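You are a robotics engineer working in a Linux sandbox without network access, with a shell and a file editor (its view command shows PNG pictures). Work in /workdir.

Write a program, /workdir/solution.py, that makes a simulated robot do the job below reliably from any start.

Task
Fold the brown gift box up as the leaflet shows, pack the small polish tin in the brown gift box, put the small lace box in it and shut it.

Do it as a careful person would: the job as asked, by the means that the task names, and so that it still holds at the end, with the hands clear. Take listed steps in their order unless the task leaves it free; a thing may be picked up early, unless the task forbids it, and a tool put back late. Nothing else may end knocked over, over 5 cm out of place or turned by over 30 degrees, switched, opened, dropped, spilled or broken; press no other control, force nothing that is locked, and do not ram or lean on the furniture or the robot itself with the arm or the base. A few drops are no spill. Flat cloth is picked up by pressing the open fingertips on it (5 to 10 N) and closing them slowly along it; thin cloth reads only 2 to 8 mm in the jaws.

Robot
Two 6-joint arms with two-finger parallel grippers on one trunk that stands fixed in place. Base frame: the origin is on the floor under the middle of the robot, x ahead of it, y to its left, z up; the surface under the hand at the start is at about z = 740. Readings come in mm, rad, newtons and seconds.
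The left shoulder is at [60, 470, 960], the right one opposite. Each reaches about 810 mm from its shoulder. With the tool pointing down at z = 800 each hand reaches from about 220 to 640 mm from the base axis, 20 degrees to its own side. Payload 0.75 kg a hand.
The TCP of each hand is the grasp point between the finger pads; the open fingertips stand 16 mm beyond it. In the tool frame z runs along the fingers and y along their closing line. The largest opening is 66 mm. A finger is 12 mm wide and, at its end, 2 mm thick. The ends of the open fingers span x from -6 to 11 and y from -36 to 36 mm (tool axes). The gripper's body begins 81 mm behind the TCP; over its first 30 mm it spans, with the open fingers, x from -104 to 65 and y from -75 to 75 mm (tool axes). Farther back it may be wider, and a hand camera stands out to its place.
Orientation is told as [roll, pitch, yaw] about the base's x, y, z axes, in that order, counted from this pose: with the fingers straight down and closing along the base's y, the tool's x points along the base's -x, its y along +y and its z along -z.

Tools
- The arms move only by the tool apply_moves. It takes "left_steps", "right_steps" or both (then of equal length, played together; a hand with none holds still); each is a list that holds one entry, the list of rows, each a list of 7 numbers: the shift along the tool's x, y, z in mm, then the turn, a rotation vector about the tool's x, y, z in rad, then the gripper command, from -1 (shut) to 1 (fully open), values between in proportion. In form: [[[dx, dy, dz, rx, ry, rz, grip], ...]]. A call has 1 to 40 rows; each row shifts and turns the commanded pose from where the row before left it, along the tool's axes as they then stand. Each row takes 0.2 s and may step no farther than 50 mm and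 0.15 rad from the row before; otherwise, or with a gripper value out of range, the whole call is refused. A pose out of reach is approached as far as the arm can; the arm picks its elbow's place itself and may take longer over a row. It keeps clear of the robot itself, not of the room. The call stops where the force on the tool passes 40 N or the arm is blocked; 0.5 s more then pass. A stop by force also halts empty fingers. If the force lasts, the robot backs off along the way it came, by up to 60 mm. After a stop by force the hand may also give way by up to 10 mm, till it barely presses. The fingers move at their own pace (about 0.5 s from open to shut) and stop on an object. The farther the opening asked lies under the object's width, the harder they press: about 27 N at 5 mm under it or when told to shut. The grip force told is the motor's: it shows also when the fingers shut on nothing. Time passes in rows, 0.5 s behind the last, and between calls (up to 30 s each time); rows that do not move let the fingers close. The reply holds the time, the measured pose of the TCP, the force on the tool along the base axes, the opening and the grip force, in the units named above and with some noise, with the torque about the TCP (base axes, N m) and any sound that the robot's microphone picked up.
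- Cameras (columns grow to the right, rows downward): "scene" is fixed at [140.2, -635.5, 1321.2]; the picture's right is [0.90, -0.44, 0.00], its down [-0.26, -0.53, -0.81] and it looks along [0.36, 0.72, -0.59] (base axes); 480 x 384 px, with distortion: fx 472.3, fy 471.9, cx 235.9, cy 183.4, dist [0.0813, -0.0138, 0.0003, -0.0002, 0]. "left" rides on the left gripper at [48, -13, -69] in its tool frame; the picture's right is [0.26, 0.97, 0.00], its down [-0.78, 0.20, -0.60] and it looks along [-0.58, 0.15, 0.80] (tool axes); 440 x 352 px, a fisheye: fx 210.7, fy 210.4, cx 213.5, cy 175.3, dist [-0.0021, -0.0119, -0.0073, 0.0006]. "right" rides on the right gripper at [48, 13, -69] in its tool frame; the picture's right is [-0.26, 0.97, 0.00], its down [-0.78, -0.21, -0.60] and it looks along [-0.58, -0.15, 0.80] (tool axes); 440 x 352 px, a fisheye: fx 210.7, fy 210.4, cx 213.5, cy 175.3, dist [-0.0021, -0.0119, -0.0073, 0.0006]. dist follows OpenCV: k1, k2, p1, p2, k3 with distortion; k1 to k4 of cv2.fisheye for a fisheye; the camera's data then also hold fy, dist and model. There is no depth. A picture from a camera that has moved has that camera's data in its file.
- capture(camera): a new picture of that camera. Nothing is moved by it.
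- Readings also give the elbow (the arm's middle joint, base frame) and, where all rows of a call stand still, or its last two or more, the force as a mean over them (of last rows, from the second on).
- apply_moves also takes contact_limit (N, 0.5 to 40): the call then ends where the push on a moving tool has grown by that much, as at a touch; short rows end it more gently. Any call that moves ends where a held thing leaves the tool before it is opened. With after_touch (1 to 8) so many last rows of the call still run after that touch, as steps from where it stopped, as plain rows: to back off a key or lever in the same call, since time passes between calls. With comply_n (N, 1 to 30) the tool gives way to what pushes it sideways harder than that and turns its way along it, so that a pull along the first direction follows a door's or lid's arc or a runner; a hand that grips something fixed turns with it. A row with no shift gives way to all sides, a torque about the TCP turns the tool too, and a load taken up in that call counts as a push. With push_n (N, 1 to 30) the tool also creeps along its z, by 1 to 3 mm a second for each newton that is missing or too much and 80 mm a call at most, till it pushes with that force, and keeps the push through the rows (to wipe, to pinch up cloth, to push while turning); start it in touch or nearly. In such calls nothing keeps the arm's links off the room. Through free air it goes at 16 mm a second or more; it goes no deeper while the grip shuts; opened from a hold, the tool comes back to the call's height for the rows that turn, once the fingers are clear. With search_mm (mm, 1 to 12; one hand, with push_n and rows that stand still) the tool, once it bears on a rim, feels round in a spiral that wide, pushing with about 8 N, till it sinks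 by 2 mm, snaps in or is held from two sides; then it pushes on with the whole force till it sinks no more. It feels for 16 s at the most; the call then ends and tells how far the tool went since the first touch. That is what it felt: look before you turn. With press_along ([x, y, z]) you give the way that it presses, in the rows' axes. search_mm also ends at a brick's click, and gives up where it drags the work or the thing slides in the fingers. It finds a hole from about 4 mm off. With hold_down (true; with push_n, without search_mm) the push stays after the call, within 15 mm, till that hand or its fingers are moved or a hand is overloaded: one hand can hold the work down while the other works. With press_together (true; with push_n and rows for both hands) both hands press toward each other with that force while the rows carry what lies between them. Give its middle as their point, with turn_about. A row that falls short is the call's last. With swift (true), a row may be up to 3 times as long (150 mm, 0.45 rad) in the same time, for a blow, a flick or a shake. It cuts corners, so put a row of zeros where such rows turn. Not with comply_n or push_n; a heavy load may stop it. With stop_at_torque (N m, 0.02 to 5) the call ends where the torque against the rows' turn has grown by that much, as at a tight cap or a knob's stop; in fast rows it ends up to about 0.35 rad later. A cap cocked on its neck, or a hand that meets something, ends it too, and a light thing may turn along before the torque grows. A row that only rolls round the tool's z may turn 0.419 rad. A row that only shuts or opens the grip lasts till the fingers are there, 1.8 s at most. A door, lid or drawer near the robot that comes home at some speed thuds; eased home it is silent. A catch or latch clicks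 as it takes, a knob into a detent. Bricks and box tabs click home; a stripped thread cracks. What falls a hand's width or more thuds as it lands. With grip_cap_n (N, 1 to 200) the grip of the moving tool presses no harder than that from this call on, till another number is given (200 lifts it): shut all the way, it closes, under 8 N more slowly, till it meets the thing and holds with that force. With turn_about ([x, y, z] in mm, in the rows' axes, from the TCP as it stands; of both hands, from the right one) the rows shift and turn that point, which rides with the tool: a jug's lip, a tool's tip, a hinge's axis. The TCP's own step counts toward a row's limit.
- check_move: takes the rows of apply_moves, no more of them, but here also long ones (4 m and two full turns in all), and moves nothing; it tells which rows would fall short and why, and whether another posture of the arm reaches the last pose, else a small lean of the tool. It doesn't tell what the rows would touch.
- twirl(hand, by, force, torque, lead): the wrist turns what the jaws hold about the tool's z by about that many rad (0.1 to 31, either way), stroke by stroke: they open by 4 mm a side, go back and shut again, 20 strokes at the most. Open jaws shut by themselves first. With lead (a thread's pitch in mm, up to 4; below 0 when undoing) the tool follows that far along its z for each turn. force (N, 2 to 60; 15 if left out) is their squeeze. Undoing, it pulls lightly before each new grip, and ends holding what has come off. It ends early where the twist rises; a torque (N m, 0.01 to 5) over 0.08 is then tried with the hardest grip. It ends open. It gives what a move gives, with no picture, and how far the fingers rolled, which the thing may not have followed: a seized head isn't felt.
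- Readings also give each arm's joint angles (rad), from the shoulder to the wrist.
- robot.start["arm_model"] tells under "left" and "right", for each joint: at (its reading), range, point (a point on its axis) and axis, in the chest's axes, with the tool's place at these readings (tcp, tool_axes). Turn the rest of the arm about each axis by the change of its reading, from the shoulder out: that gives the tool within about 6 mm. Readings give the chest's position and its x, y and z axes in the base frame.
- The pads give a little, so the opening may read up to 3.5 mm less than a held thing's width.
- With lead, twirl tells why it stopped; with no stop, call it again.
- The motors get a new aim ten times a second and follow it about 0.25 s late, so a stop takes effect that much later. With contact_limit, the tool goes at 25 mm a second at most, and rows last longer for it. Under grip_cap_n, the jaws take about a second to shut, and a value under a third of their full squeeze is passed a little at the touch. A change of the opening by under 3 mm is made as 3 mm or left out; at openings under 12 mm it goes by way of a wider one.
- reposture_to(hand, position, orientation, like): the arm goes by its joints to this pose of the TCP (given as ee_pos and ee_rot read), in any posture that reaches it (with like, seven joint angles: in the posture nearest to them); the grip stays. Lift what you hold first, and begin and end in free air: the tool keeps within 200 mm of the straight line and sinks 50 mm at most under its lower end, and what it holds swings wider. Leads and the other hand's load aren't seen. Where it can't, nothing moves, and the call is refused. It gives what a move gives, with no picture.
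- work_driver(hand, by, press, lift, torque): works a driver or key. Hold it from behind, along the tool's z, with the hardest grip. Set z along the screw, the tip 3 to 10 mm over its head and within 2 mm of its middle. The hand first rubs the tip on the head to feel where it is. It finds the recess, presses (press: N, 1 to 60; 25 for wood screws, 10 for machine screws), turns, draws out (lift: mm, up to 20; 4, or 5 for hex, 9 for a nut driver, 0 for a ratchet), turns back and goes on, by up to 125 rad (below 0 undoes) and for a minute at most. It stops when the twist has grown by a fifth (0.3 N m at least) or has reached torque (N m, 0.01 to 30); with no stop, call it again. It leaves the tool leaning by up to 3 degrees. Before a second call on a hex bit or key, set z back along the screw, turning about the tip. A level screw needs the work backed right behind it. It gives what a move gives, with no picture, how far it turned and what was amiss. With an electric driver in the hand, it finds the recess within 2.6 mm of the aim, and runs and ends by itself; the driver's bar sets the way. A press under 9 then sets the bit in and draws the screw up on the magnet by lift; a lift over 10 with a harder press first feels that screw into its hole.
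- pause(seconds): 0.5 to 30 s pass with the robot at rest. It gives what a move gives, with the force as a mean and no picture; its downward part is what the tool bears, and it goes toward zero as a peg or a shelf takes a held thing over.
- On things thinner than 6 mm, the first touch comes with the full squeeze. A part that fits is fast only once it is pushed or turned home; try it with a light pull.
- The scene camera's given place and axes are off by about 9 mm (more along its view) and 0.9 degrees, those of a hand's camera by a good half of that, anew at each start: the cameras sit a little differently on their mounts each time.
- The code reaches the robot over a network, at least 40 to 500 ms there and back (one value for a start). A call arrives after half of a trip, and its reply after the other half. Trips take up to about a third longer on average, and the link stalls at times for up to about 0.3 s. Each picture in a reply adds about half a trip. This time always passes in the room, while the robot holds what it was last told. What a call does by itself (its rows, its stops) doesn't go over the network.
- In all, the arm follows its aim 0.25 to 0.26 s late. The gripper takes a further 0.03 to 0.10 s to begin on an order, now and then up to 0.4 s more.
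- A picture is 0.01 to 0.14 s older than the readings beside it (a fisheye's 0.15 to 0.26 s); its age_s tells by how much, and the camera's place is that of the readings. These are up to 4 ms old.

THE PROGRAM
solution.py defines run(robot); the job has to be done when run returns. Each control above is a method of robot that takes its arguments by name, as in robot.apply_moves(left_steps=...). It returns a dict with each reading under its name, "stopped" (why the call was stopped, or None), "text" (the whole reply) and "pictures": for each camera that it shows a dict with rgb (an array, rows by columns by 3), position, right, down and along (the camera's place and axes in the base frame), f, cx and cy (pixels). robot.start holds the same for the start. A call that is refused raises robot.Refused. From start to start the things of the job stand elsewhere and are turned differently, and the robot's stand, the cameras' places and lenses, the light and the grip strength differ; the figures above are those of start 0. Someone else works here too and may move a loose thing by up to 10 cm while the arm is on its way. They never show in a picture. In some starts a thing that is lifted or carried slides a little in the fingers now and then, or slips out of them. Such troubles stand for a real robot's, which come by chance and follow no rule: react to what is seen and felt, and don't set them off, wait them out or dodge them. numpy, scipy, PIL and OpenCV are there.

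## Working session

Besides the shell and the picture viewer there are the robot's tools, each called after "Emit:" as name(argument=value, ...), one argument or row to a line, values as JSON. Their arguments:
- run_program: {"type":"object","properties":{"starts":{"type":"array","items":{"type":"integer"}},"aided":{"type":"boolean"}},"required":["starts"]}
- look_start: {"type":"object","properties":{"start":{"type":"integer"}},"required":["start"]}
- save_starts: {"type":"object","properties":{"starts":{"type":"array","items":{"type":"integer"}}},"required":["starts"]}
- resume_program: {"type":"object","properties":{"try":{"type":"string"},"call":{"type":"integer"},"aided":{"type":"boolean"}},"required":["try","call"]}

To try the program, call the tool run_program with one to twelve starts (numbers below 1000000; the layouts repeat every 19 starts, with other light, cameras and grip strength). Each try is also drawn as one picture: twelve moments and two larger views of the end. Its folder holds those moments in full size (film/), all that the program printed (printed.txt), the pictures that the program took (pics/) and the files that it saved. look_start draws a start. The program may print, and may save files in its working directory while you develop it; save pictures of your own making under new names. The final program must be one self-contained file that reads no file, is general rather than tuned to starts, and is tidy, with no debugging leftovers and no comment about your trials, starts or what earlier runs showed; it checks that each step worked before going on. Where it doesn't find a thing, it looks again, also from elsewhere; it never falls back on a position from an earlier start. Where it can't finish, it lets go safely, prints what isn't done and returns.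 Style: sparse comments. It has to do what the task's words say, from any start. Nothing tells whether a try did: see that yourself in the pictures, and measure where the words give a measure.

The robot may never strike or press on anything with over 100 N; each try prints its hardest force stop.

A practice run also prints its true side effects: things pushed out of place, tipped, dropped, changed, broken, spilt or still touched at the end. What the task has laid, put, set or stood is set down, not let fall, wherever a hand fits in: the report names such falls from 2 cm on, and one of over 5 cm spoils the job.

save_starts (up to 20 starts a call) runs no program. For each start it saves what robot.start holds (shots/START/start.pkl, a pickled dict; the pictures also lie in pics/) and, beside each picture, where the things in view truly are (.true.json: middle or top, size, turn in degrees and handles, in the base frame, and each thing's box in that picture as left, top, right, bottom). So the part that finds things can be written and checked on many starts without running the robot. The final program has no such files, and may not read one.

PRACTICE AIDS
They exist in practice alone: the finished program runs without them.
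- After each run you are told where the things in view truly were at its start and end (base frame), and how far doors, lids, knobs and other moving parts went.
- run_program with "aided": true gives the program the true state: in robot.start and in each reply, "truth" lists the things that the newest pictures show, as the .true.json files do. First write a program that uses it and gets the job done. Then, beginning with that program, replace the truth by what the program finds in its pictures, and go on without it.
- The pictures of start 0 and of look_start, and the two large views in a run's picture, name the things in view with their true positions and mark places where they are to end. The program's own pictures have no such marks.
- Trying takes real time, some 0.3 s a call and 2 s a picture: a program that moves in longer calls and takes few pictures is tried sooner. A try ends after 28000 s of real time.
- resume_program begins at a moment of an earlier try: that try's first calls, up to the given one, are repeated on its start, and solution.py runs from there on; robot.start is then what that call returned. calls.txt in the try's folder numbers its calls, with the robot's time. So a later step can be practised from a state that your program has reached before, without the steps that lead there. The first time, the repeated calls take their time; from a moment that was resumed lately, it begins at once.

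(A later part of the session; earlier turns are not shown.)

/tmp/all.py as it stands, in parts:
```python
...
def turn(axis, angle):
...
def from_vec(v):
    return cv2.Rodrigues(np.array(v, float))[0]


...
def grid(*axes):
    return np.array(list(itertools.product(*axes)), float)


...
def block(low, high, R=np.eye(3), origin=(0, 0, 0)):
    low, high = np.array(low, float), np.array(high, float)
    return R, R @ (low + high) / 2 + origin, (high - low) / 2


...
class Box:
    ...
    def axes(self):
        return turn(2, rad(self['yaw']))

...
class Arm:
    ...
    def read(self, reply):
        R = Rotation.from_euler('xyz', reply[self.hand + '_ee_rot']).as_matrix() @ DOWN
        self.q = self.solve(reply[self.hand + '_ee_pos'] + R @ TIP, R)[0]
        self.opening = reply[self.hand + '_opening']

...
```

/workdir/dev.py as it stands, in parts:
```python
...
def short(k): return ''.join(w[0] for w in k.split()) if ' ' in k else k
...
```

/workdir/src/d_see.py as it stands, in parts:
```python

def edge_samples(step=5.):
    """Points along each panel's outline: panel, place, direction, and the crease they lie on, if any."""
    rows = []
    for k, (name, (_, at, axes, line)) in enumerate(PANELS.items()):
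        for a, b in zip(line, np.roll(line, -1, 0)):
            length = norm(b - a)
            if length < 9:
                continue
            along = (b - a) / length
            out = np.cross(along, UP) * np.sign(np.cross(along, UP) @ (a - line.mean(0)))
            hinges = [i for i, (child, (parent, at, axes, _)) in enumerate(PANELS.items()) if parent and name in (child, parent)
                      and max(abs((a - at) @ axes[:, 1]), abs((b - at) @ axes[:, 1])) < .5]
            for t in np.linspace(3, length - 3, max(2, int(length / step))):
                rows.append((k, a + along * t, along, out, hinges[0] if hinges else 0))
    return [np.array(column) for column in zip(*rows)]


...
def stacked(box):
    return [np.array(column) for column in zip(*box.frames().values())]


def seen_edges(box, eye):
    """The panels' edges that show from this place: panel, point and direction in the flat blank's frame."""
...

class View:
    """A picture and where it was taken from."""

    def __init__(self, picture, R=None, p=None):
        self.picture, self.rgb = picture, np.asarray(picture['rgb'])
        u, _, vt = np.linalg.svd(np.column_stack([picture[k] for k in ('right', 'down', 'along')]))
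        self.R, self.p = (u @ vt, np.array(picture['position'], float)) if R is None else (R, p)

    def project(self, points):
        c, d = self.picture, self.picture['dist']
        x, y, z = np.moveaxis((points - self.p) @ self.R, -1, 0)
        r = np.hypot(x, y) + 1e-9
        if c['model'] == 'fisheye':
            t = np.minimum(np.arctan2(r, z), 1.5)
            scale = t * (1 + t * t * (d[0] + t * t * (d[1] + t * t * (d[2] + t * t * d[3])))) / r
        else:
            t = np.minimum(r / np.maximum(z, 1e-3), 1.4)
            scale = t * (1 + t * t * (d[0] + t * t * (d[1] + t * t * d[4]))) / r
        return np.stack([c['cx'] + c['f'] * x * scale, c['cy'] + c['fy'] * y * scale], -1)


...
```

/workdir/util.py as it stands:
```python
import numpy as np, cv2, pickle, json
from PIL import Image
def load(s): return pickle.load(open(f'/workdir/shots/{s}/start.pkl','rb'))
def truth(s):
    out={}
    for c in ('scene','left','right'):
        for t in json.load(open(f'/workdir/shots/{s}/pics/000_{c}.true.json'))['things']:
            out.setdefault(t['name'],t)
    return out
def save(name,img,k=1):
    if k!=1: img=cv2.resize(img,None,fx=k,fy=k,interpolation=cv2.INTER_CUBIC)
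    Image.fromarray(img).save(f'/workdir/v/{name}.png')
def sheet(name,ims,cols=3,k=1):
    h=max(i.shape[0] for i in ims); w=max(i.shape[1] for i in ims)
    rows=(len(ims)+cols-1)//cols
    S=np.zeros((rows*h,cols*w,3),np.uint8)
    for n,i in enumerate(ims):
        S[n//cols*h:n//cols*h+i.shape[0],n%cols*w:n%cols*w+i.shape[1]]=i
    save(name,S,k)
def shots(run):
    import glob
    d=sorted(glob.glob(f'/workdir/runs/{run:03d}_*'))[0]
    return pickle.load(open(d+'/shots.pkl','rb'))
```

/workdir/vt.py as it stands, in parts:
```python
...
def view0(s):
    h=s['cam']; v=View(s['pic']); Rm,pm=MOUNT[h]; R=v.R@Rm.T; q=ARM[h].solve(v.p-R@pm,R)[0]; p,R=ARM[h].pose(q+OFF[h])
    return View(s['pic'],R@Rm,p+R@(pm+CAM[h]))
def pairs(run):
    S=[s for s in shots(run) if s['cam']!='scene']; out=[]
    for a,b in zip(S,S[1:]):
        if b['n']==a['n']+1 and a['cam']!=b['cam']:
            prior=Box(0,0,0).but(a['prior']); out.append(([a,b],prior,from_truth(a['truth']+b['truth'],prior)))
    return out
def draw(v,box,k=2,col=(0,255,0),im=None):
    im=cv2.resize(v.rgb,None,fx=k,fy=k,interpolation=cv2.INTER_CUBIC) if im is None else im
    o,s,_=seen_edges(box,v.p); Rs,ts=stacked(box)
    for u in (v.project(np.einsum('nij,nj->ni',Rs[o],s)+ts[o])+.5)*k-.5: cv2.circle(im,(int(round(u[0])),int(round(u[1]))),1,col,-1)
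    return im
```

```bash
cd /workdir; python3 - <<'E'
s=open('src/d_see.py').read()
i=s.index('class View:')
s=s[:i]+'''def blur(image, sigma):
    return cv2.GaussianBlur(image, (0, 0), sigma)


def sample(image, u):
    """An image's values at complex pixel places, nought outside."""
    flat = u.reshape(-1, u.shape[-1])
    values = cv2.remap(image, flat.real.astype(np.float32), flat.imag.astype(np.float32), cv2.INTER_LINEAR)
    return values.reshape(u.shape + image.shape[2:])


class View:
    """A picture and where it was taken from. Pixel places are complex numbers."""

    def __init__(self, picture):
        self.picture, self.rgb = picture, blur(np.asarray(picture['rgb'], np.float32), .6)
        u, _, vt = np.linalg.svd(np.column_stack([picture[k] for k in ('right', 'down', 'along')]))
        self.R, self.p = u @ vt, np.array(picture['position'], float)
        red, green, blue = np.moveaxis(self.rgb, -1, 0)
        dark = cv2.morphologyEx(np.uint8((red - blue < 22) & (green < 100)), cv2.MORPH_OPEN, np.ones((4, 4)))
        self.clear = np.float32(cv2.dilate(dark, np.ones((7, 7))) == 0)
        log = np.log(self.rgb + 30)
        self.light, self.hue = log @ np.float32([.3, .5, .2]), blur(log @ np.float32([-1, 2, -1]), .9)
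        tensor = sum((cv2.Scharr(c, -1, 1, 0) + 1j * cv2.Scharr(c, -1, 0, 1)) ** 2 for c in (self.light / 32, self.hue / 14))
        size = np.sqrt(abs(tensor))
        tensor *= self.clear * 2 / (size + blur(size, 2.5) + .02) ** 2
        self.edges = {0: np.dstack([tensor.real, tensor.imag]).astype(np.float32)}

    def project(self, points, pose=None):
        c, d = self.picture, self.picture['dist']
        R, p = pose or (self.R, self.p)
        x, y, z = np.moveaxis(np.float32((points - p) @ R) if np.size(points) > 3e4 else (points - p) @ R, -1, 0)
        r = np.sqrt(x * x + y * y) + 1e-9
        if c['model'] == 'fisheye':
            t, last = np.minimum(np.arctan2(r, z), 1.5), d[2] + d[3]
        else:
            t, last = np.minimum(r / np.maximum(z, 1e-3), 1.4), d[4]
        scale = t * (1 + t * t * (float(d[0]) + t * t * (float(d[1]) + t * t * float(last)))) / r
        return c['cx'] + c['f'] * x * scale + 1j * (c['cy'] + c['fy'] * y * scale)

    def response(self, u, along, sigma):
        """How much of an edge that runs this way there is at these pixels: about 1 at the most."""
        if sigma not in self.edges:
            self.edges[sigma] = (blur(self.edges[0], sigma) - blur(self.edges[0], 3 * sigma)) * np.hypot(1, sigma) * 1.7
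        across = -(along / (abs(along) + 1e-9)) ** 2
        values = sample(self.edges[sigma], u)
        return values[..., 0] * across.real + values[..., 1] * across.imag

    def support(self, points, steps, sigma, shifts=None):
        """The length in pixels of these edges that the picture bears out, less a share of all that it could."""
        u = self.project(points)
        along = self.project(points + steps) - u
        if shifts is not None:
            u = self.project(points + shifts[:, None])
        return (self.response(u, along, sigma) - .1 * sample(self.clear, u)) @ np.minimum(abs(along), 6)

    def match(self, points, steps, reach):
        """For each edge point its normal, the nearest edge in the picture along that, and a weight."""
        u = self.project(points)
        along = self.project(points + steps) - u
        normal, s = 1j * along / (abs(along) + 1e-9), np.arange(-reach - .5, reach + .6, .5)
        profile = self.response(u[:, None] + normal[:, None] * s, along[:, None], 0)
        a, b, c = profile[:, :-2], profile[:, 1:-1], profile[:, 2:]
        merit = np.where((b >= a) & (b > c), b, 0) * np.exp(-.7 * (s[1:-1] / reach) ** 2)
        i, k = np.arange(len(u)), merit.argmax(1)
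        offset = s[k + 1] + .25 * (a - c)[i, k] / np.minimum((a - 2 * b + c)[i, k], -1e-6)
        weight = np.clip(merit[i, k] * 2 - .2, 0, 1) * np.minimum(abs(along) / 4, 1)
        return normal, u + normal * np.where(weight > 0, offset, 0), weight


def solve(errors, x, prior, spread, weight, scale, rounds=3):
    """Robust least squares on pixel errors, with each unknown drawn toward its prior."""
    for _ in range(rounds):
        e = errors(x)
        J = np.stack([(errors(x + step) - e) * 100 for step in np.diag(np.minimum(spread, 5) / 100)], 1)
        J *= spread / np.minimum(spread, 5)
        w = weight / (1 + (e / scale) ** 2) ** 1.5 / (scale + 1) ** 2
        x = x - spread * np.linalg.solve(J.T @ (J * w[:, None]) + np.eye(len(x)), J.T @ (w * e) + (x - prior) / spread)
    return x


def placed(box, edges):
    owner, spots, along = edges
    Rs, ts = stacked(box)
    return np.einsum('nij,nj->ni', Rs[owner], spots) + ts[owner], np.einsum('nij,nj->ni', Rs[owner], along) * SPACING


def outline(box, view):
    return placed(box, seen_edges(box, view.p))


def support(views, box, sigma):
    return sum(view.support(*outline(box, view), sigma) for view in views)


def slide(views, box, reach, swing, step):
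    """The places on the table, within reach and swing of the box's own, that the pictures bear out best."""
    shifts = grid(*[np.arange(-reach, reach + 1, step)] * 2, [0])
    turns = np.arange(-swing, swing + .1, step * .4)
    centre, scores = box.at([0, 0, 0]), 0
    for view in views:
        points, steps = [a[::int(step / 2)] for a in outline(box, view)]
        scores += np.array([view.support((points - centre) @ S.T + centre, steps @ S.T, step * .4, shifts)
                            for S in turn(2, rad(turns))]) if len(points) else np.zeros((len(turns), len(shifts)))
    found = []
    for _ in range(4):
        i, k = np.unravel_index(scores.argmax(), scores.shape)
        found.append(box.but({'x': box['x'] + shifts[k, 0], 'y': box['y'] + shifts[k, 1], 'yaw': box['yaw'] + turns[i]}))
        scores[np.ix_(abs(turns - turns[i]) < step * 1.3, norm(shifts - shifts[k], axis=1) < step * 3)] = -np.inf
    return found


def refine(views, box, prior, spread, reaches=(5, 3, 2)):
    keys = list(spread)
    for reach in reaches:
        edges = [seen_edges(box, view.p) for view in views]
        matches = [view.match(*placed(box, e), reach) for view, e in zip(views, edges)]
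        normal, target, weight = map(np.concatenate, zip(*matches))

        def errors(x):
            Rs, ts = stacked(box.but(dict(zip(keys, x))))
            u = [view.project(np.einsum('nij,nj->ni', Rs[owner], spots) + ts[owner]) for view, (owner, spots, _) in zip(views, edges)]
            return ((np.concatenate(u) - target) / normal).real

        x = solve(errors, *(np.array([b[k] for k in keys], float) for b in (box, prior, spread)), weight, reach * .35, 2)
        box = box.but(dict(zip(keys, x)))
    return box


def agreement(views, box):
    """Of the edges that should show: the share that does, and their length in pixels."""
    found = length = 1e-3
    for view in views:
        points, steps = outline(box, view)
        u = view.project(points)
        share = np.minimum(abs(view.project(points + steps) - u), 6) * sample(view.clear, u)
        _, target, weight = view.match(points, steps, 2)
        found, length = found + share @ ((weight > .1) & (abs(target - u) < 1.5)), length + share.sum()
    return found / length, length


def track(views, prior, loose, reach=24, swing=8):
    """The box as the pictures show it; loose gives the range of each angle that may have changed much."""
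    spread = {'x': 50, 'y': 50, 'yaw': 20, 'z': .2, 'rock': .2, 'roll': .2, **{k: 3 for k in CREASES}, **{k: 30 for k in loose}}
    results = []
    for box in slide(views, prior, reach, swing, 4 if reach < 40 else 8)[:2 if reach < 40 else 4]:
        box = refine(views, box, box, {k: spread[k] for k in ('x', 'y', 'yaw')}, (4, 2) if reach < 40 else (7, 4, 2))
        results.append((support(views, box, 1), box))
    box = max(results, key=lambda result: result[0])[1]
    for name, (low, high) in loose.items():
        angles = np.arange(low, high + 1, 3 if name in CREASES else 1)
        scores = [support(views, box.but({name: a}), 1.5) - abs(a - prior[name]) * .1 for a in angles]
        box = box.but({name: angles[np.argmax(scores)]})
    return refine(views, box, prior.but({k: box[k] for k in ('x', 'y', 'yaw', *loose)}), spread)


class Seer(Mover):
    def note(self, *words):
        pass
'''
s=s.replace("def edge_samples(step=5.):","SPACING = 5.\n\n\ndef edge_samples():").replace("length / step","length / SPACING")
open('src/d_see.py','w').write(s)
s=open('vt.py').read()
s=s.replace("    return View(s['pic'],R@Rm,p+R@(pm+CAM[h]))","    v.R,v.p=R@Rm,p+R@(pm+CAM[h]); return v")
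s=s[:s.index('def draw')]+'''def draw(v,box,k=2,col=(0,255,0),im=None):
    im=cv2.resize(np.asarray(v.picture['rgb']),None,fx=k,fy=k,interpolation=cv2.INTER_CUBIC) if im is None else im
    for u in (v.project(outline(box,v)[0] if isinstance(box,Box) else box)+.5+.5j)*k-.5-.5j: cv2.circle(im,(int(round(u.real)),int(round(u.imag))),1 if k>1 else 0,col,-1)
    return im
def diff(a,b,t=3): return 'xy %.1f %.1f yaw %.1f '%(a['x']-b['x'],a['y']-b['y'],a['yaw']-b['yaw'])+' '.join(f'{short(k)}:{a[k]:.0f}/{b[k]:.0f}' for k in list(a.v)[3:] if abs(a[k]-b[k])>t)
'''
open('vt.py','w').write(s)
E
cat > t.py <<'E'
from vt import *
for run in (43,45,46,50,52,53):
    for sh,prior,tb in pairs(run):
        V=[view0(s) for s in sh]; t=time.time()
        loose={k:(min(prior[k],tb[k])-25,max(prior[k],tb[k])+25) for k in CREASES if abs(prior[k]-tb[k])>4}
        b=track(V,prior,loose)
        print(run,sh[0]['n'],'%.1fs'%(time.time()-t),'agree %.2f %d'%agreement(V,b),'true %.2f'%agreement(V,tb)[0],'prior %.2f'%agreement(V,prior)[0],diff(b,tb))
E
python3 t.py
```

```text
43 57 0.3s agree 0.51 1926 true 0.43 prior 0.24 xy -3.4 1.7 yaw 0.6 lid:22/16 lbe:7/-16
43 82 0.4s agree 0.64 2359 true 0.54 prior 0.37 xy 2.2 -0.0 yaw 0.2 rfe:-44/-40 rbe:-45/-40
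43 101 0.2s agree 0.56 2322 true 0.48 prior 0.40 xy 0.4 2.7 yaw 0.9 
43 119 0.3s agree 0.61 2416 true 0.55 prior 0.26 xy 0.8 1.1 yaw 0.4 z:0/5 bw:-1/-6
45 98 0.2s agree 0.57 2362 true 0.47 prior 0.40 xy 0.1 2.6 yaw 0.8 
45 113 0.1s agree 0.55 2376 true 0.45 prior 0.44 xy -1.1 4.2 yaw 1.3 
45 122 0.2s agree 0.52 2487 true 0.45 prior 0.48 xy 4.4 1.6 yaw -0.4 
45 137 0.1s agree 0.54 2555 true 0.49 prior 0.53 xy 0.8 -0.3 yaw 0.9 
45 152 0.1s agree 0.58 2608 true 0.53 prior 0.49 xy 3.2 0.8 yaw -0.2 
45 176 0.2s agree 0.58 3049 true 0.56 prior 0.45 xy 0.9 -0.3 yaw 0.8 
45 203 0.1s agree 0.62 2736 true 0.54 prior 0.43 xy 2.5 -0.4 yaw 0.2 rfe:93/90
45 212 0.1s agree 0.70 2492 true 0.60 prior 0.57 xy 4.2 0.7 yaw -0.4 
45 234 0.2s agree 0.66 2836 true 0.52 prior 0.48 xy 4.7 1.1 yaw -0.7 rlw:68/103
45 256 0.2s agree 0.67 2916 true 0.57 prior 0.28 xy 5.6 1.8 yaw -0.1 lf:107/104
46 265 0.2s agree 0.57 3165 true 0.54 prior 0.48 xy 4.4 1.1 yaw 0.5 
46 285 0.2s agree 0.61 3277 true 0.56 prior 0.40 xy 1.9 -1.9 yaw -0.2 llw:108/100
50 251 0.2s agree 0.67 2959 true 0.55 prior 0.41 xy 5.4 2.2 yaw -0.2 lf:34/38
50 260 0.2s agree 0.61 3214 true 0.59 prior 0.53 xy 3.6 1.0 yaw 0.0 
50 279 0.2s agree 0.62 3499 true 0.55 prior 0.37 xy 2.5 0.7 yaw 0.2 fw:93/89
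50 300 0.1s agree 0.78 2277 true 0.57 prior 0.51 xy -3.9 0.6 yaw -0.3 
50 329 0.5s agree 0.29 1913 true 0.48 prior 0.21 xy -32.7 -62.7 yaw 0.4 bw:88/49 lid:66/27 lf:54/36
52 279 0.2s agree 0.61 3465 true 0.60 prior 0.43 xy 1.3 -1.0 yaw -0.3 llw:109/96
52 301 0.1s agree 0.72 2280 true 0.62 prior 0.46 xy -5.3 2.6 yaw -0.9 
52 329 0.5s agree 0.42 2027 true 0.60 prior 0.28 xy 11.2 17.4 yaw -0.1 bw:94/52 lid:88/51 lf:72/37 rbe:93/90
53 329 0.2s agree 0.77 2101 true 0.66 prior 0.64 xy -1.0 -0.9 yaw -1.0 bw:92/88 lid:90/94
```

```bash
cd /workdir; cat > t.py <<'E'
from vt import *
def campose(v,box):
    x=np.zeros(6); R0,p0=v.R,v.p
    for reach in (5,3,2,2):
        pts,st=outline(box,v); n,tg,w=v.match(pts,st,reach)
        x=solve(lambda x:((v.project(pts,(from_vec(x[3:])@R0,p0+x[:3]))-tg)/n).real,x,np.zeros(6),np.array([10,10,10,.05,.05,.05]),w,reach*.35)
        v.R,v.p=from_vec(x[3:])@R0,p0+x[:3]
    c=box.at([0,0,0]); return x,from_vec(x[3:])@(c-p0)+v.p-c
for run in (45,50):
    for sh,prior,tb in pairs(run):
        o=[]
        for s in sh:
            v=view0(s); a=agreement([v],tb)[0]; x,d=campose(v,tb); o+=[s['cam'],'%.2f>%.2f'%(a,agreement([v],tb)[0]),x[:3],deg(x[3:]),d]
        print(run,sh[0]['n'],*o)
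sh,prior,tb=pairs(45)[8]
sheet('a',[draw(view0(s),tb) for s in sh],2)
E
python3 t.py
```

```text
45 98 left 0.50>0.72 [-3.1 -1.9  0.4] [ 0.1 -0.8  0.5] [ 2.2 -0.1  2.4] right 0.45>0.75 [-0.4 -1.4 -1.2] [0.2 0.5 0.3] [-3.6  0.2 -2. ]
45 113 left 0.38>0.68 [-2.6 -1.4  0.3] [-0.2 -0.8  0.7] [ 2.8 -0.5  2.8] right 0.51>0.80 [-0.1 -1.2 -0.4] [0.1 0.6 0.2] [-3.8 -0.1 -1.9]
45 122 left 0.52>0.65 [-3.2 -1.4 -1.8] [ 0.1 -1.   0.4] [ 2.5 -0.2  0.4] right 0.35>0.84 [-1.1  0.8  0.1] [-0.2  0.4  0.1] [-3.4  0.  -1.6]
45 137 left 0.52>0.63 [-2.2 -0.8 -1.1] [ 0.1 -0.9  0.3] [2.7 0.3 0.7] right 0.45>0.86 [-1.4  0.9  0.2] [-0.1  0.4 -0. ] [-3.4  0.5 -1.2]
45 152 left 0.60>0.76 [-2.  -1.6  0.6] [ 0.1 -0.5  0.6] [1.9 0.6 1.4] right 0.43>0.84 [-0.3  0.5  0.2] [-0.1  0.5  0.2] [-3.4  0.6 -1.4]
45 176 left 0.60>0.71 [-0.3 -0.9  4.5] [0.3 0.  0.4] [0.6 1.3 3.7] right 0.51>0.84 [-1.3 -0.1  0.2] [0.  0.5 0. ] [-3.6  0.1 -0.9]
45 203 left 0.56>0.79 [-1.7 -2.8  1.9] [ 0.4 -0.5  0.5] [2.1 0.3 2.1] right 0.52>0.84 [-0.5 -0.6  0.1] [0.1 0.6 0.1] [-3.7  0.4 -0.9]
45 212 left 0.59>0.82 [-2.4 -2.9  1.6] [ 0.4 -0.6  0.6] [1.7 0.4 2.2] right 0.60>0.86 [-0.1 -0.9  0.5] [0.  0.5 0.2] [-3.4 -0.3 -0.6]
45 234 left 0.56>0.75 [ 0.1 -2.5  1.8] [ 0.3 -0.3  0.5] [2.5 0.2 1.6] right 0.49>0.85 [-1.6 -1.7 -0.2] [0.2 0.5 0.1] [-4.4 -0.4 -0.6]
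45 256 left 0.61>0.80 [-0.7 -1.2  2.7] [ 0.1 -0.3  0.4] [1.5 0.6 3. ] right 0.53>0.83 [-1.  -2.4  1.5] [0.2 0.7 0.1] [-5.  -1.1  0.7]
50 251 left 0.61>0.80 [ 0.1 -2.2  3.1] [ 0.4 -0.1  0.4] [1.4 0.7 2.4] right 0.48>0.85 [-1.1 -2.   0.1] [0.3 0.7 0. ] [-4.6 -0.6 -0.4]
50 260 left 0.67>0.77 [-3.9 -1.8  1.7] [ 0.4 -0.9  0.4] [1.5 1.2 3.4] right 0.54>0.77 [-3.  -2.  -0.9] [0.2 0.1 0.1] [-3.9 -0.8 -0.4]
50 279 left 0.61>0.82 [-2.2  0.3 -0. ] [-0.2 -0.6  0.4] [1.9 0.8 2.1] right 0.51>0.74 [-3.8 -0.6  0.5] [-0.1  0.   0.1] [-4.1 -1.1 -0. ]
50 300 left 0.69>0.77 [-1.9  0.9  0. ] [-0.4 -0.6  0.5] [2.1 0.4 2.7] right 0.15>0.99 [-0.7 -0.7  0.5] [-0.3  0.5 -0. ] [-3.2 -2.2 -2. ]
50 329 left 0.56>0.74 [-6.  -4.  -1.3] [ 0.2 -1.2  1.2] [1.4 1.8 2.9] right 0.27>0.99 [-1.4 -1.3  3. ] [-0.5  0.8  0.2] [-6.3 -3.2 -2.4]
```

View /workdir/v/a.png

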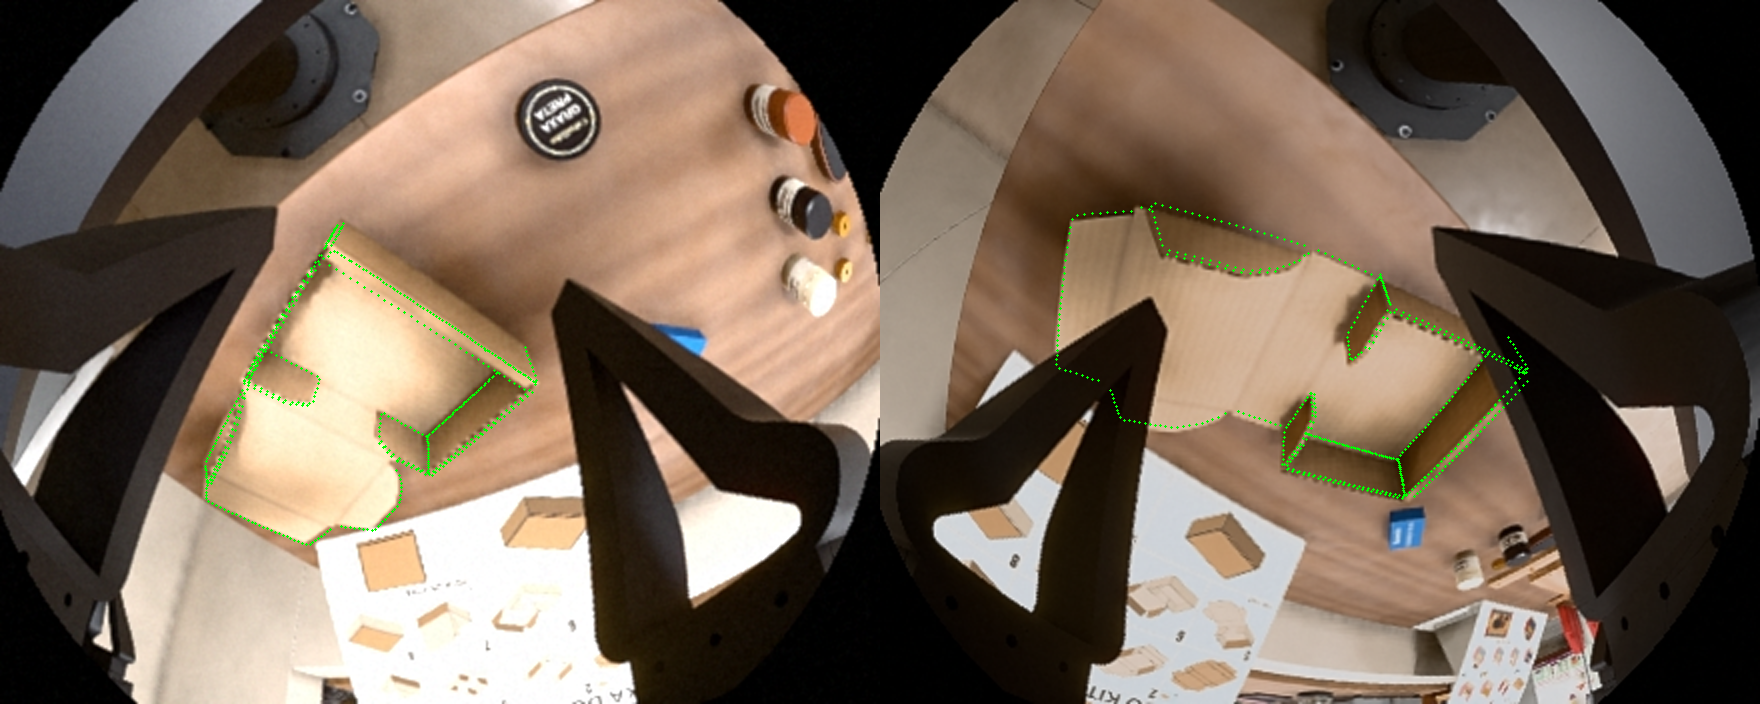

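```bash
cd /workdir; python3 - <<'E'
s=open('src/d_see.py').read()
i=s.index('class Seer(Mover):')
s=s[:i]+'''def aligned(view, edges, reaches):
    """The camera pose at which the picture fits these edges, and the matches that it rests on."""
    R, p, x = view.R, view.p, np.zeros(6)
    points, steps = edges
    pivot = points.mean(0)

    def pose(x):
        return from_vec(x[3:]) @ R, pivot + from_vec(x[3:]) @ (p - pivot) + x[:3]

    for reach in reaches:
        view.R, view.p = pose(x)
        normal, target, weight = view.match(points, steps, reach)
        x = solve(lambda x: ((view.project(points, pose(x)) - target) / normal).real, x, 0 * x,
                  np.repeat([20, .04], 3), weight, reach * .35)
    view.R, view.p = pose(x)
    score = view.support(points, steps, 1)
    matches = view.match(points, steps, 2)
    view.R, view.p = R, p
    return score, pose(x), matches


CELL = 5
FLOOR_PLAN = grid(range(100, 1000, CELL), range(-750, 750, CELL), [TABLE + CARD]).reshape(180, 300, 3)


def find_blank(view):
    """The flat blank anywhere on the table: its score, its place, and the camera pose that fits it."""
    u = view.project(FLOOR_PLAN)
    seen = sample(view.clear, u)
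    cardlike = sample(np.clip(view.hue, -.12, .12) / .06 + view.yellow / .25 + view.light / .6, u)
    cardlike -= np.median(cardlike[seen > .5])
    guesses = []
    for yaw in range(0, 360, 6):
        shape = np.zeros((141, 141), np.float32)
        for *_, line in PANELS.values():
            cv2.fillPoly(shape, [np.int32(np.round(line @ turn(2, rad(yaw)).T / CELL + 70))[:, 1::-1]], 1)
        near = blur(shape, 5)
        sums = [[cv2.filter2D(seen * cardlike ** k, -1, kernel / kernel.sum(), borderType=cv2.BORDER_CONSTANT) for k in range(3)]
                for kernel in (shape * (1.3 - near), near * (1 - shape))]
        (inner, spread), (outer, _) = [(b / (a + .02), c / (a + .02) - (b / (a + .02)) ** 2) for a, b, c in sums]
        merit = (inner - outer) / np.sqrt(abs(spread) + .2) * np.sqrt(abs(sums[0][0] * sums[1][0]))
        k = np.unravel_index(merit.argmax(), merit.shape)
        guesses.append((merit[k], Box(*FLOOR_PLAN[k][:2], yaw)))
    results = []
    for _, box in sorted(guesses, key=lambda guess: -guess[0])[:8]:
        results.append((*aligned(view, outline(box, view), (18, 12, 8, 5, 3, 2)), box))
    return max(results, key=lambda result: result[0])


'''+s[i:]
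s=s.replace("""        tensor = sum(""","""        self.yellow = log[..., 1] - log[..., 2]
        tensor = sum(""")
open('src/d_see.py','w').write(s)
E
cat > t.py <<'E'
from vt import *
from util import truth
ims=[]
for n in range(19):
    st=load(n); T=truth(n)['brown gift box']; o=[]
    for c in ('scene','left','right'):
        v=View(st['pictures'][c]); t=time.time(); sc,(R,p),m,b=find_blank(v)
        S=v.R@R.T; c0=S@(b.at([0,0,0])-p)+v.p; yaw=deg(np.arctan2(*(S@b.axes())[1::-1,0]))
        v.R,v.p=R,p
        o.append('%s %4d %.2f e(%4d %4d %4d %4d)'%(c[0],sc,agreement([v],b)[0],c0[0]-T['centre'][0],c0[1]-T['centre'][1],c0[2]-740,(yaw-T['yaw']+180)%360-180))
    print(n,*o,'%.1fs'%(time.time()-t))
E
python3 t.py
```

```text
0 s  441 1.00 e(  -5    9    0    0) l  130 0.96 e( -32  -11   13   -2) r  387 0.95 e(  -3   -5    2    0) 1.2s
1 s  191 0.88 e(  -1  -16    6    0) l  138 0.88 e(   4  -17   11    4) r   37 0.35 e(  36 -106    8    3) 1.2s
2 s  271 0.93 e(  -8   -2    5    0) l  130 0.94 e(   4   -4    0    0) r   52 0.34 e(  14 -478    3  119) 1.2s
3 s  266 0.88 e( -23    9    8    0) l  284 0.95 e(   8   18   -7   -3) r  390 0.99 e(  -3    7   -2   -2) 1.1s
4 s  162 0.92 e(   5    1   -1    0) l  232 0.95 e(   0   10    6   -1) r   24 0.28 e(  74 -569   -9  154) 1.1s
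5 s  285 0.98 e(  18   -3   21    0) l  112 0.68 e(   0   -5   10    1) r  394 0.90 e(  -8   -6    1    2) 1.1s
6 s  251 0.95 e(  -2   10    6    0) l   27 0.26 e(   4  -21   -2   55) r  471 0.98 e(  -2   10    4    0) 1.1s
7 s  450 1.00 e( -22   -3    7    0) l  266 0.88 e(  10   21  -19    2) r  322 0.92 e(   3   -5   -4    0) 1.1s
8 s  273 0.97 e( -18   25    0    0) l   28 0.48 e(  80  447   -4  168) r  300 0.92 e(   3   -3   -3   -1) 1.1s
9 s  190 0.86 e( -18   14    3    0) l  170 0.95 e( -24  -11   15   -2) r  377 0.91 e( -12    0   -1    0) 1.1s
10 s   79 0.73 e(  27   -4    0   -1) l   40 0.33 e( -24   -8  -10    7) r  409 0.89 e( -18    0    7   -1) 1.1s
11 s  321 0.98 e(  -3   -5  -11    0) l  208 0.97 e(   2    6   -4    0) r  314 0.93 e(   9   -7   10   -3) 1.1s
12 s  401 0.99 e(   0  -15    0    0) l  161 0.83 e(  29    3    0    3) r  350 0.91 e( -15  -17  -14   -3) 1.1s
13 s  149 0.90 e(  13  -10    1    0) l  111 0.80 e( -34    9    1   -7) r    7 0.26 e(  39 -108   -3   88) 1.1s
14 s  286 0.98 e(  -4   -9    0    0) l  163 0.97 e(  10   -6   10    1) r  346 0.95 e( -12  -14   -3    0) 1.1s
15 s  305 0.98 e(  18   -1    1    0) l   55 0.51 e(  14   57  -16   81) r  291 0.95 e(  13   -9   -7    0) 1.2s
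16 s  290 0.96 e(  -6    1  -11    0) l   50 0.65 e(  11  529  -12 -169) r  279 0.94 e(   4   -2   -3    4) 1.1s
17 s  409 0.99 e(   5  -10    1    0) l  173 0.93 e(  -3   16   -6    0) r  387 0.89 e(  -2  -10    5   -1) 1.1s
18 s  379 0.99 e(  -1    3  -11    0) l  130 0.78 e( -25   29  -17   -2) r   16 0.32 e(  -4 -155    3   -6) 1.1s
```

```bash
cd /workdir; cat > t.py <<'E'
from util import *
sheet('a',[cv2.resize(load(n)['pictures']['scene']['rgb'],None,fx=.62,fy=.62,interpolation=cv2.INTER_AREA) for n in range(19)],5)
for n in range(19): print(n,{k[15:]:v['now'] for k,v in truth(n).items() if abs(v.get('now',0))>.6},load(n)['pictures']['scene']['position'])
E
python3 t.py
```

```text
0 {} [ 140.2 -635.5 1321.2]
1 {} [-151.1 -964.7 2034.5]
2 {} [-3.0000e-01 -6.0190e+02  1.6873e+03]
3 {} [  72.5 -684.3 1736.9]
4 {} [-179.2 1220.2 1786.2]
5 {} [ 277.9 1004.1 1544.2]
6 {} [  10.9 -793.3 1665.7]
7 {} [ 234.7 -599.7 1380.3]
8 {} [ 767.6  822.9 1501.4]
9 {} [-128.8 -698.6 2188.6]
10 {} [-916.6 1982.5 2241.5]
11 {} [ 144.9 -511.9 1473. ]
12 {} [ 232.7 -591.9 1381.8]
13 {} [-245.6  805.8 2168.2]
14 {} [ 263.  -438.  1586.5]
15 {} [ 125.  -503.6 1416.4]
16 {} [ 371.9  935.5 1497.5]
17 {} [  79.  -587.2 1350.4]
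18 {} [ 188.9 -616.3 1376.5]
```

View /workdir/v/a.png

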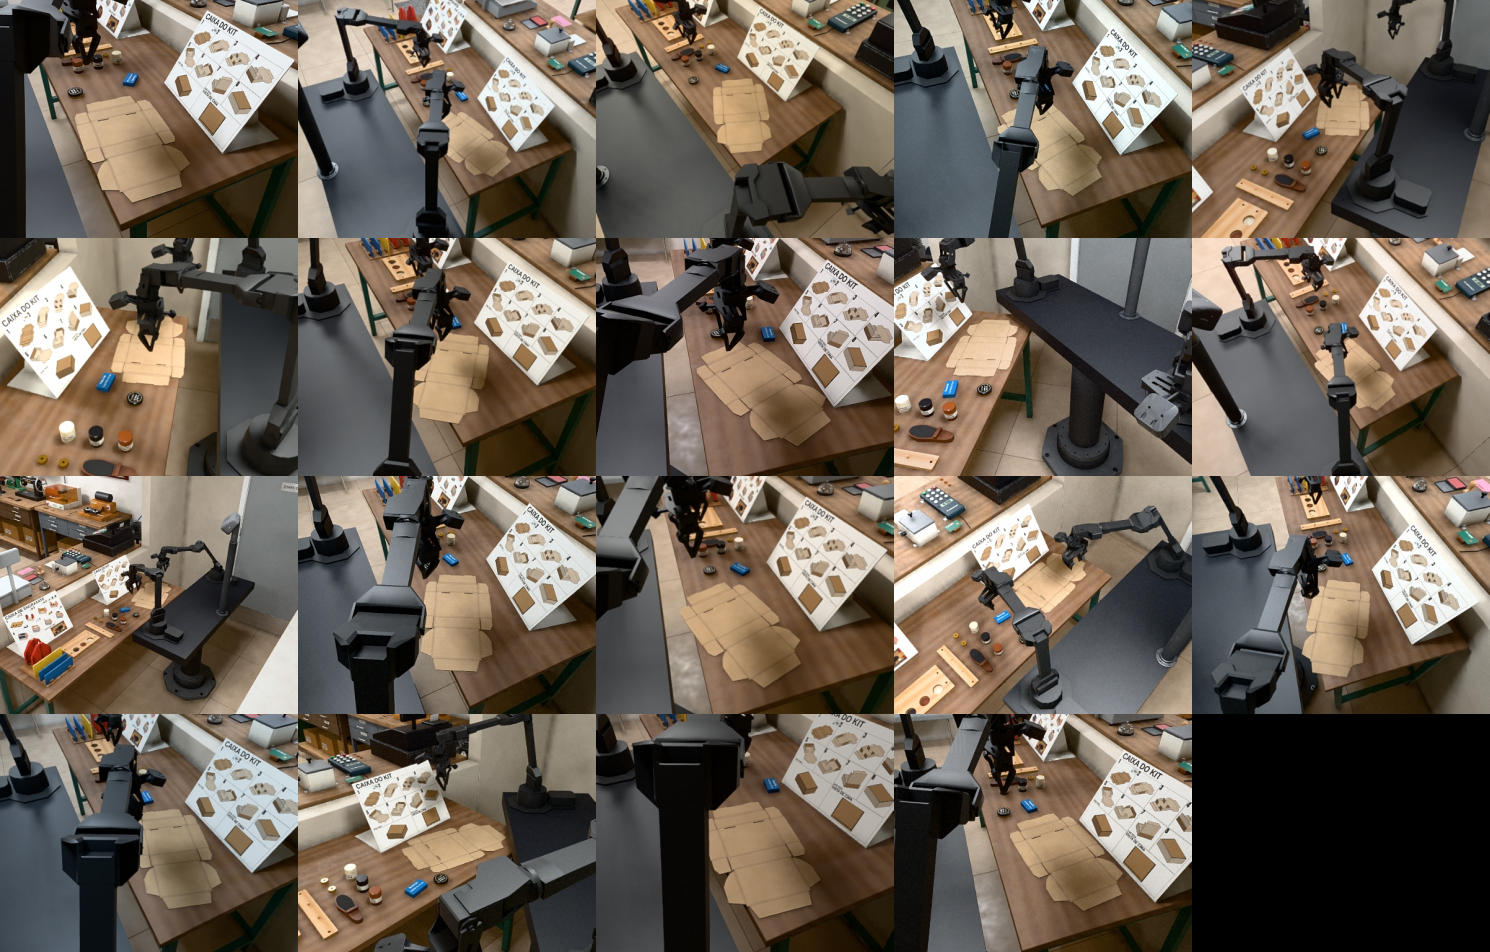

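```bash
cd /workdir; python3 - <<'E'
s=open('src/d_see.py').read()
i=s.index('class Seer(Mover):')
s=s[:i]+'''def find_leaflet(views, near, reach=420, step=20):
    """Blocks that cover the white board which leans on its stand near this place."""
    inside, ring = grid(range(-195, 196, 65), range(12, 290, 45)), grid((-232, 232), range(20, 290, 40))
    flat = np.r_[inside, ring, grid(range(-180, 181, 60), (-25, 320))]
    board = np.c_[flat[:, 0], .45 * flat[:, 1] - 96, .89 * flat[:, 1]]
    weight = np.where(np.arange(len(flat)) < len(inside), 1 / len(inside), -.02)
    whites = [(np.clip(blur(view.rgb[..., 2], 2) / np.percentile(view.rgb[..., 2], 99.5), .45, .85) - .65) * view.clear for view in views]
    near, yaws = np.array([*near[:2], TABLE]), np.arange(0, 360, 10)
    for _ in range(2):
        places = near + grid(*[np.arange(-reach, reach + 1, step)] * 2, [0])
        scores = np.array([sum(sample(white, view.project(board @ S.T + places[:, None])) @ weight for view, white in zip(views, whites))
                           - .02 * norm(places - near, axis=1) / 400 for S in turn(2, rad(yaws))])
        i, k = np.unravel_index(scores.argmax(), scores.shape)
        near, yaws, reach, step = places[k], yaws[i] + np.arange(-10, 11, 2), 30, 5
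    if scores.max() < .1:
        return []
    S = turn(2, rad(yaws[5]))
    return [block((-212, -98, 0), (212, 98, 12), S, near),
            block((-212, -60, 0), (212, 0, 300), S @ turn(0, -rad(27)), near + S @ [0, -43, -27]),
            block((-212, -15, 0), (212, 98, 180), S, near)], scores.max(), near, yaws[5]


'''+s[i:]
open('src/d_see.py','w').write(s)
E
cat > t.py <<'E'
from vt import *
from util import truth
ims=[]
for n in range(19):
    st=load(n); T=truth(n); V=[View(st['pictures'][c]) for c in ('scene','left','right')]; t=time.time()
    r=find_leaflet(V,T['brown gift box']['centre']); r1=find_leaflet(V[:1],T['brown gift box']['centre'])
    print(n,'%.2f'%r[1],r[2][:2],r[3],'scene only',r1 and ('%.2f'%r1[1],r1[2][:2],r1[3]),'%.1fs'%(time.time()-t),T.get('leaflet',{}).get('centre'))
E
python3 t.py
```

```text
0 0.35 [710. -16.] 264 scene only ('0.19', array([710., -11.]), np.int64(264)) 0.9s None
1 0.32 [860. -39.] 250 scene only ('0.20', array([830.,   1.]), np.int64(270)) 0.6s None
2 0.28 [751. 132.] 272 scene only ('0.21', array([751., 137.]), np.int64(272)) 0.6s None
3 0.34 [738.  75.] 260 scene only ('0.18', array([768., 135.]), np.int64(272)) 0.6s None
4 0.31 [735. 158.] 274 scene only ('0.22', array([735., 158.]), np.int64(274)) 0.6s None
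5 0.33 [785.  84.] 260 scene only ('0.19', array([860., -66.]), np.int64(264)) 0.9s None
6 0.32 [755. -19.] 276 scene only ('0.17', array([810.,  26.]), np.int64(278)) 1.0s None
7 0.39 [727.  75.] 272 scene only ('0.17', array([722.,  70.]), np.int64(274)) 0.9s None
8 0.17 [ 548. -464.] 222 scene only ('0.13', array([ 578., -464.]), np.int64(82)) 0.9s [550.0, -515.0, 873.0]
9 0.32 [685.  83.] 268 scene only ('0.21', array([785., 153.]), np.int64(272)) 0.9s None
10 0.34 [780. 119.] 270 scene only ('0.17', array([780., 129.]), np.int64(272)) 0.7s None
11 0.33 [765. -12.] 260 scene only ('0.20', array([755., -17.]), np.int64(260)) 0.6s None
12 0.32 [745. 107.] 272 scene only ('0.21', array([745., 102.]), np.int64(272)) 0.6s None
13 0.33 [811.   1.] 264 scene only ('0.19', array([806.,   1.]), np.int64(266)) 0.6s None
14 0.31 [740. -23.] 278 scene only ('0.19', array([785.,  27.]), np.int64(274)) 0.9s None
15 0.28 [763. -26.] 278 scene only ('0.17', array([773.,   9.]), np.int64(270)) 0.6s None
16 0.23 [ 711. -313.] 334 scene only ('0.15', array([ 651., -368.]), np.int64(234)) 0.6s [646.0, -382.0, 873.0]
17 0.31 [803.  86.] 228 scene only ('0.15', array([748.,  56.]), np.int64(280)) 0.6s None
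18 0.33 [708. -83.] 284 scene only ('0.17', array([723., -48.]), np.int64(274)) 0.7s None
```

```bash
cd /workdir; cat > t.py <<'E'
from vt import *
from util import truth
ims=[]
for n in (16,8):
    st=load(n); T=truth(n); B=T['brown gift box']; tb=Box(*B['centre'][:2],B['yaw']); L=T['leaflet']
    for c in ('scene','right'):
        v=View(st['pictures'][c]); sc,(R,p),m,b=find_blank(v); S=tb.axes()@b.axes().T
        v.R,v.p=S@R,S@(p-b.at([0,0,0]))+tb.at([0,0,0])
        f=np.r_[grid(range(-210,211,10),(0,297)),grid((-210,210),range(0,297,10))]
        P=np.r_[np.c_[f[:,0],.45*f[:,1]-96,.89*f[:,1]],grid((-210,210),range(-96,97,10),[0])]@turn(2,rad(L['yaw'])).T+[*L['centre'][:2],740]
        ims.append(draw(v,P,1,(255,0,0)))
sheet('a',ims,4)
E
python3 t.py
```

```text
(no output)
```

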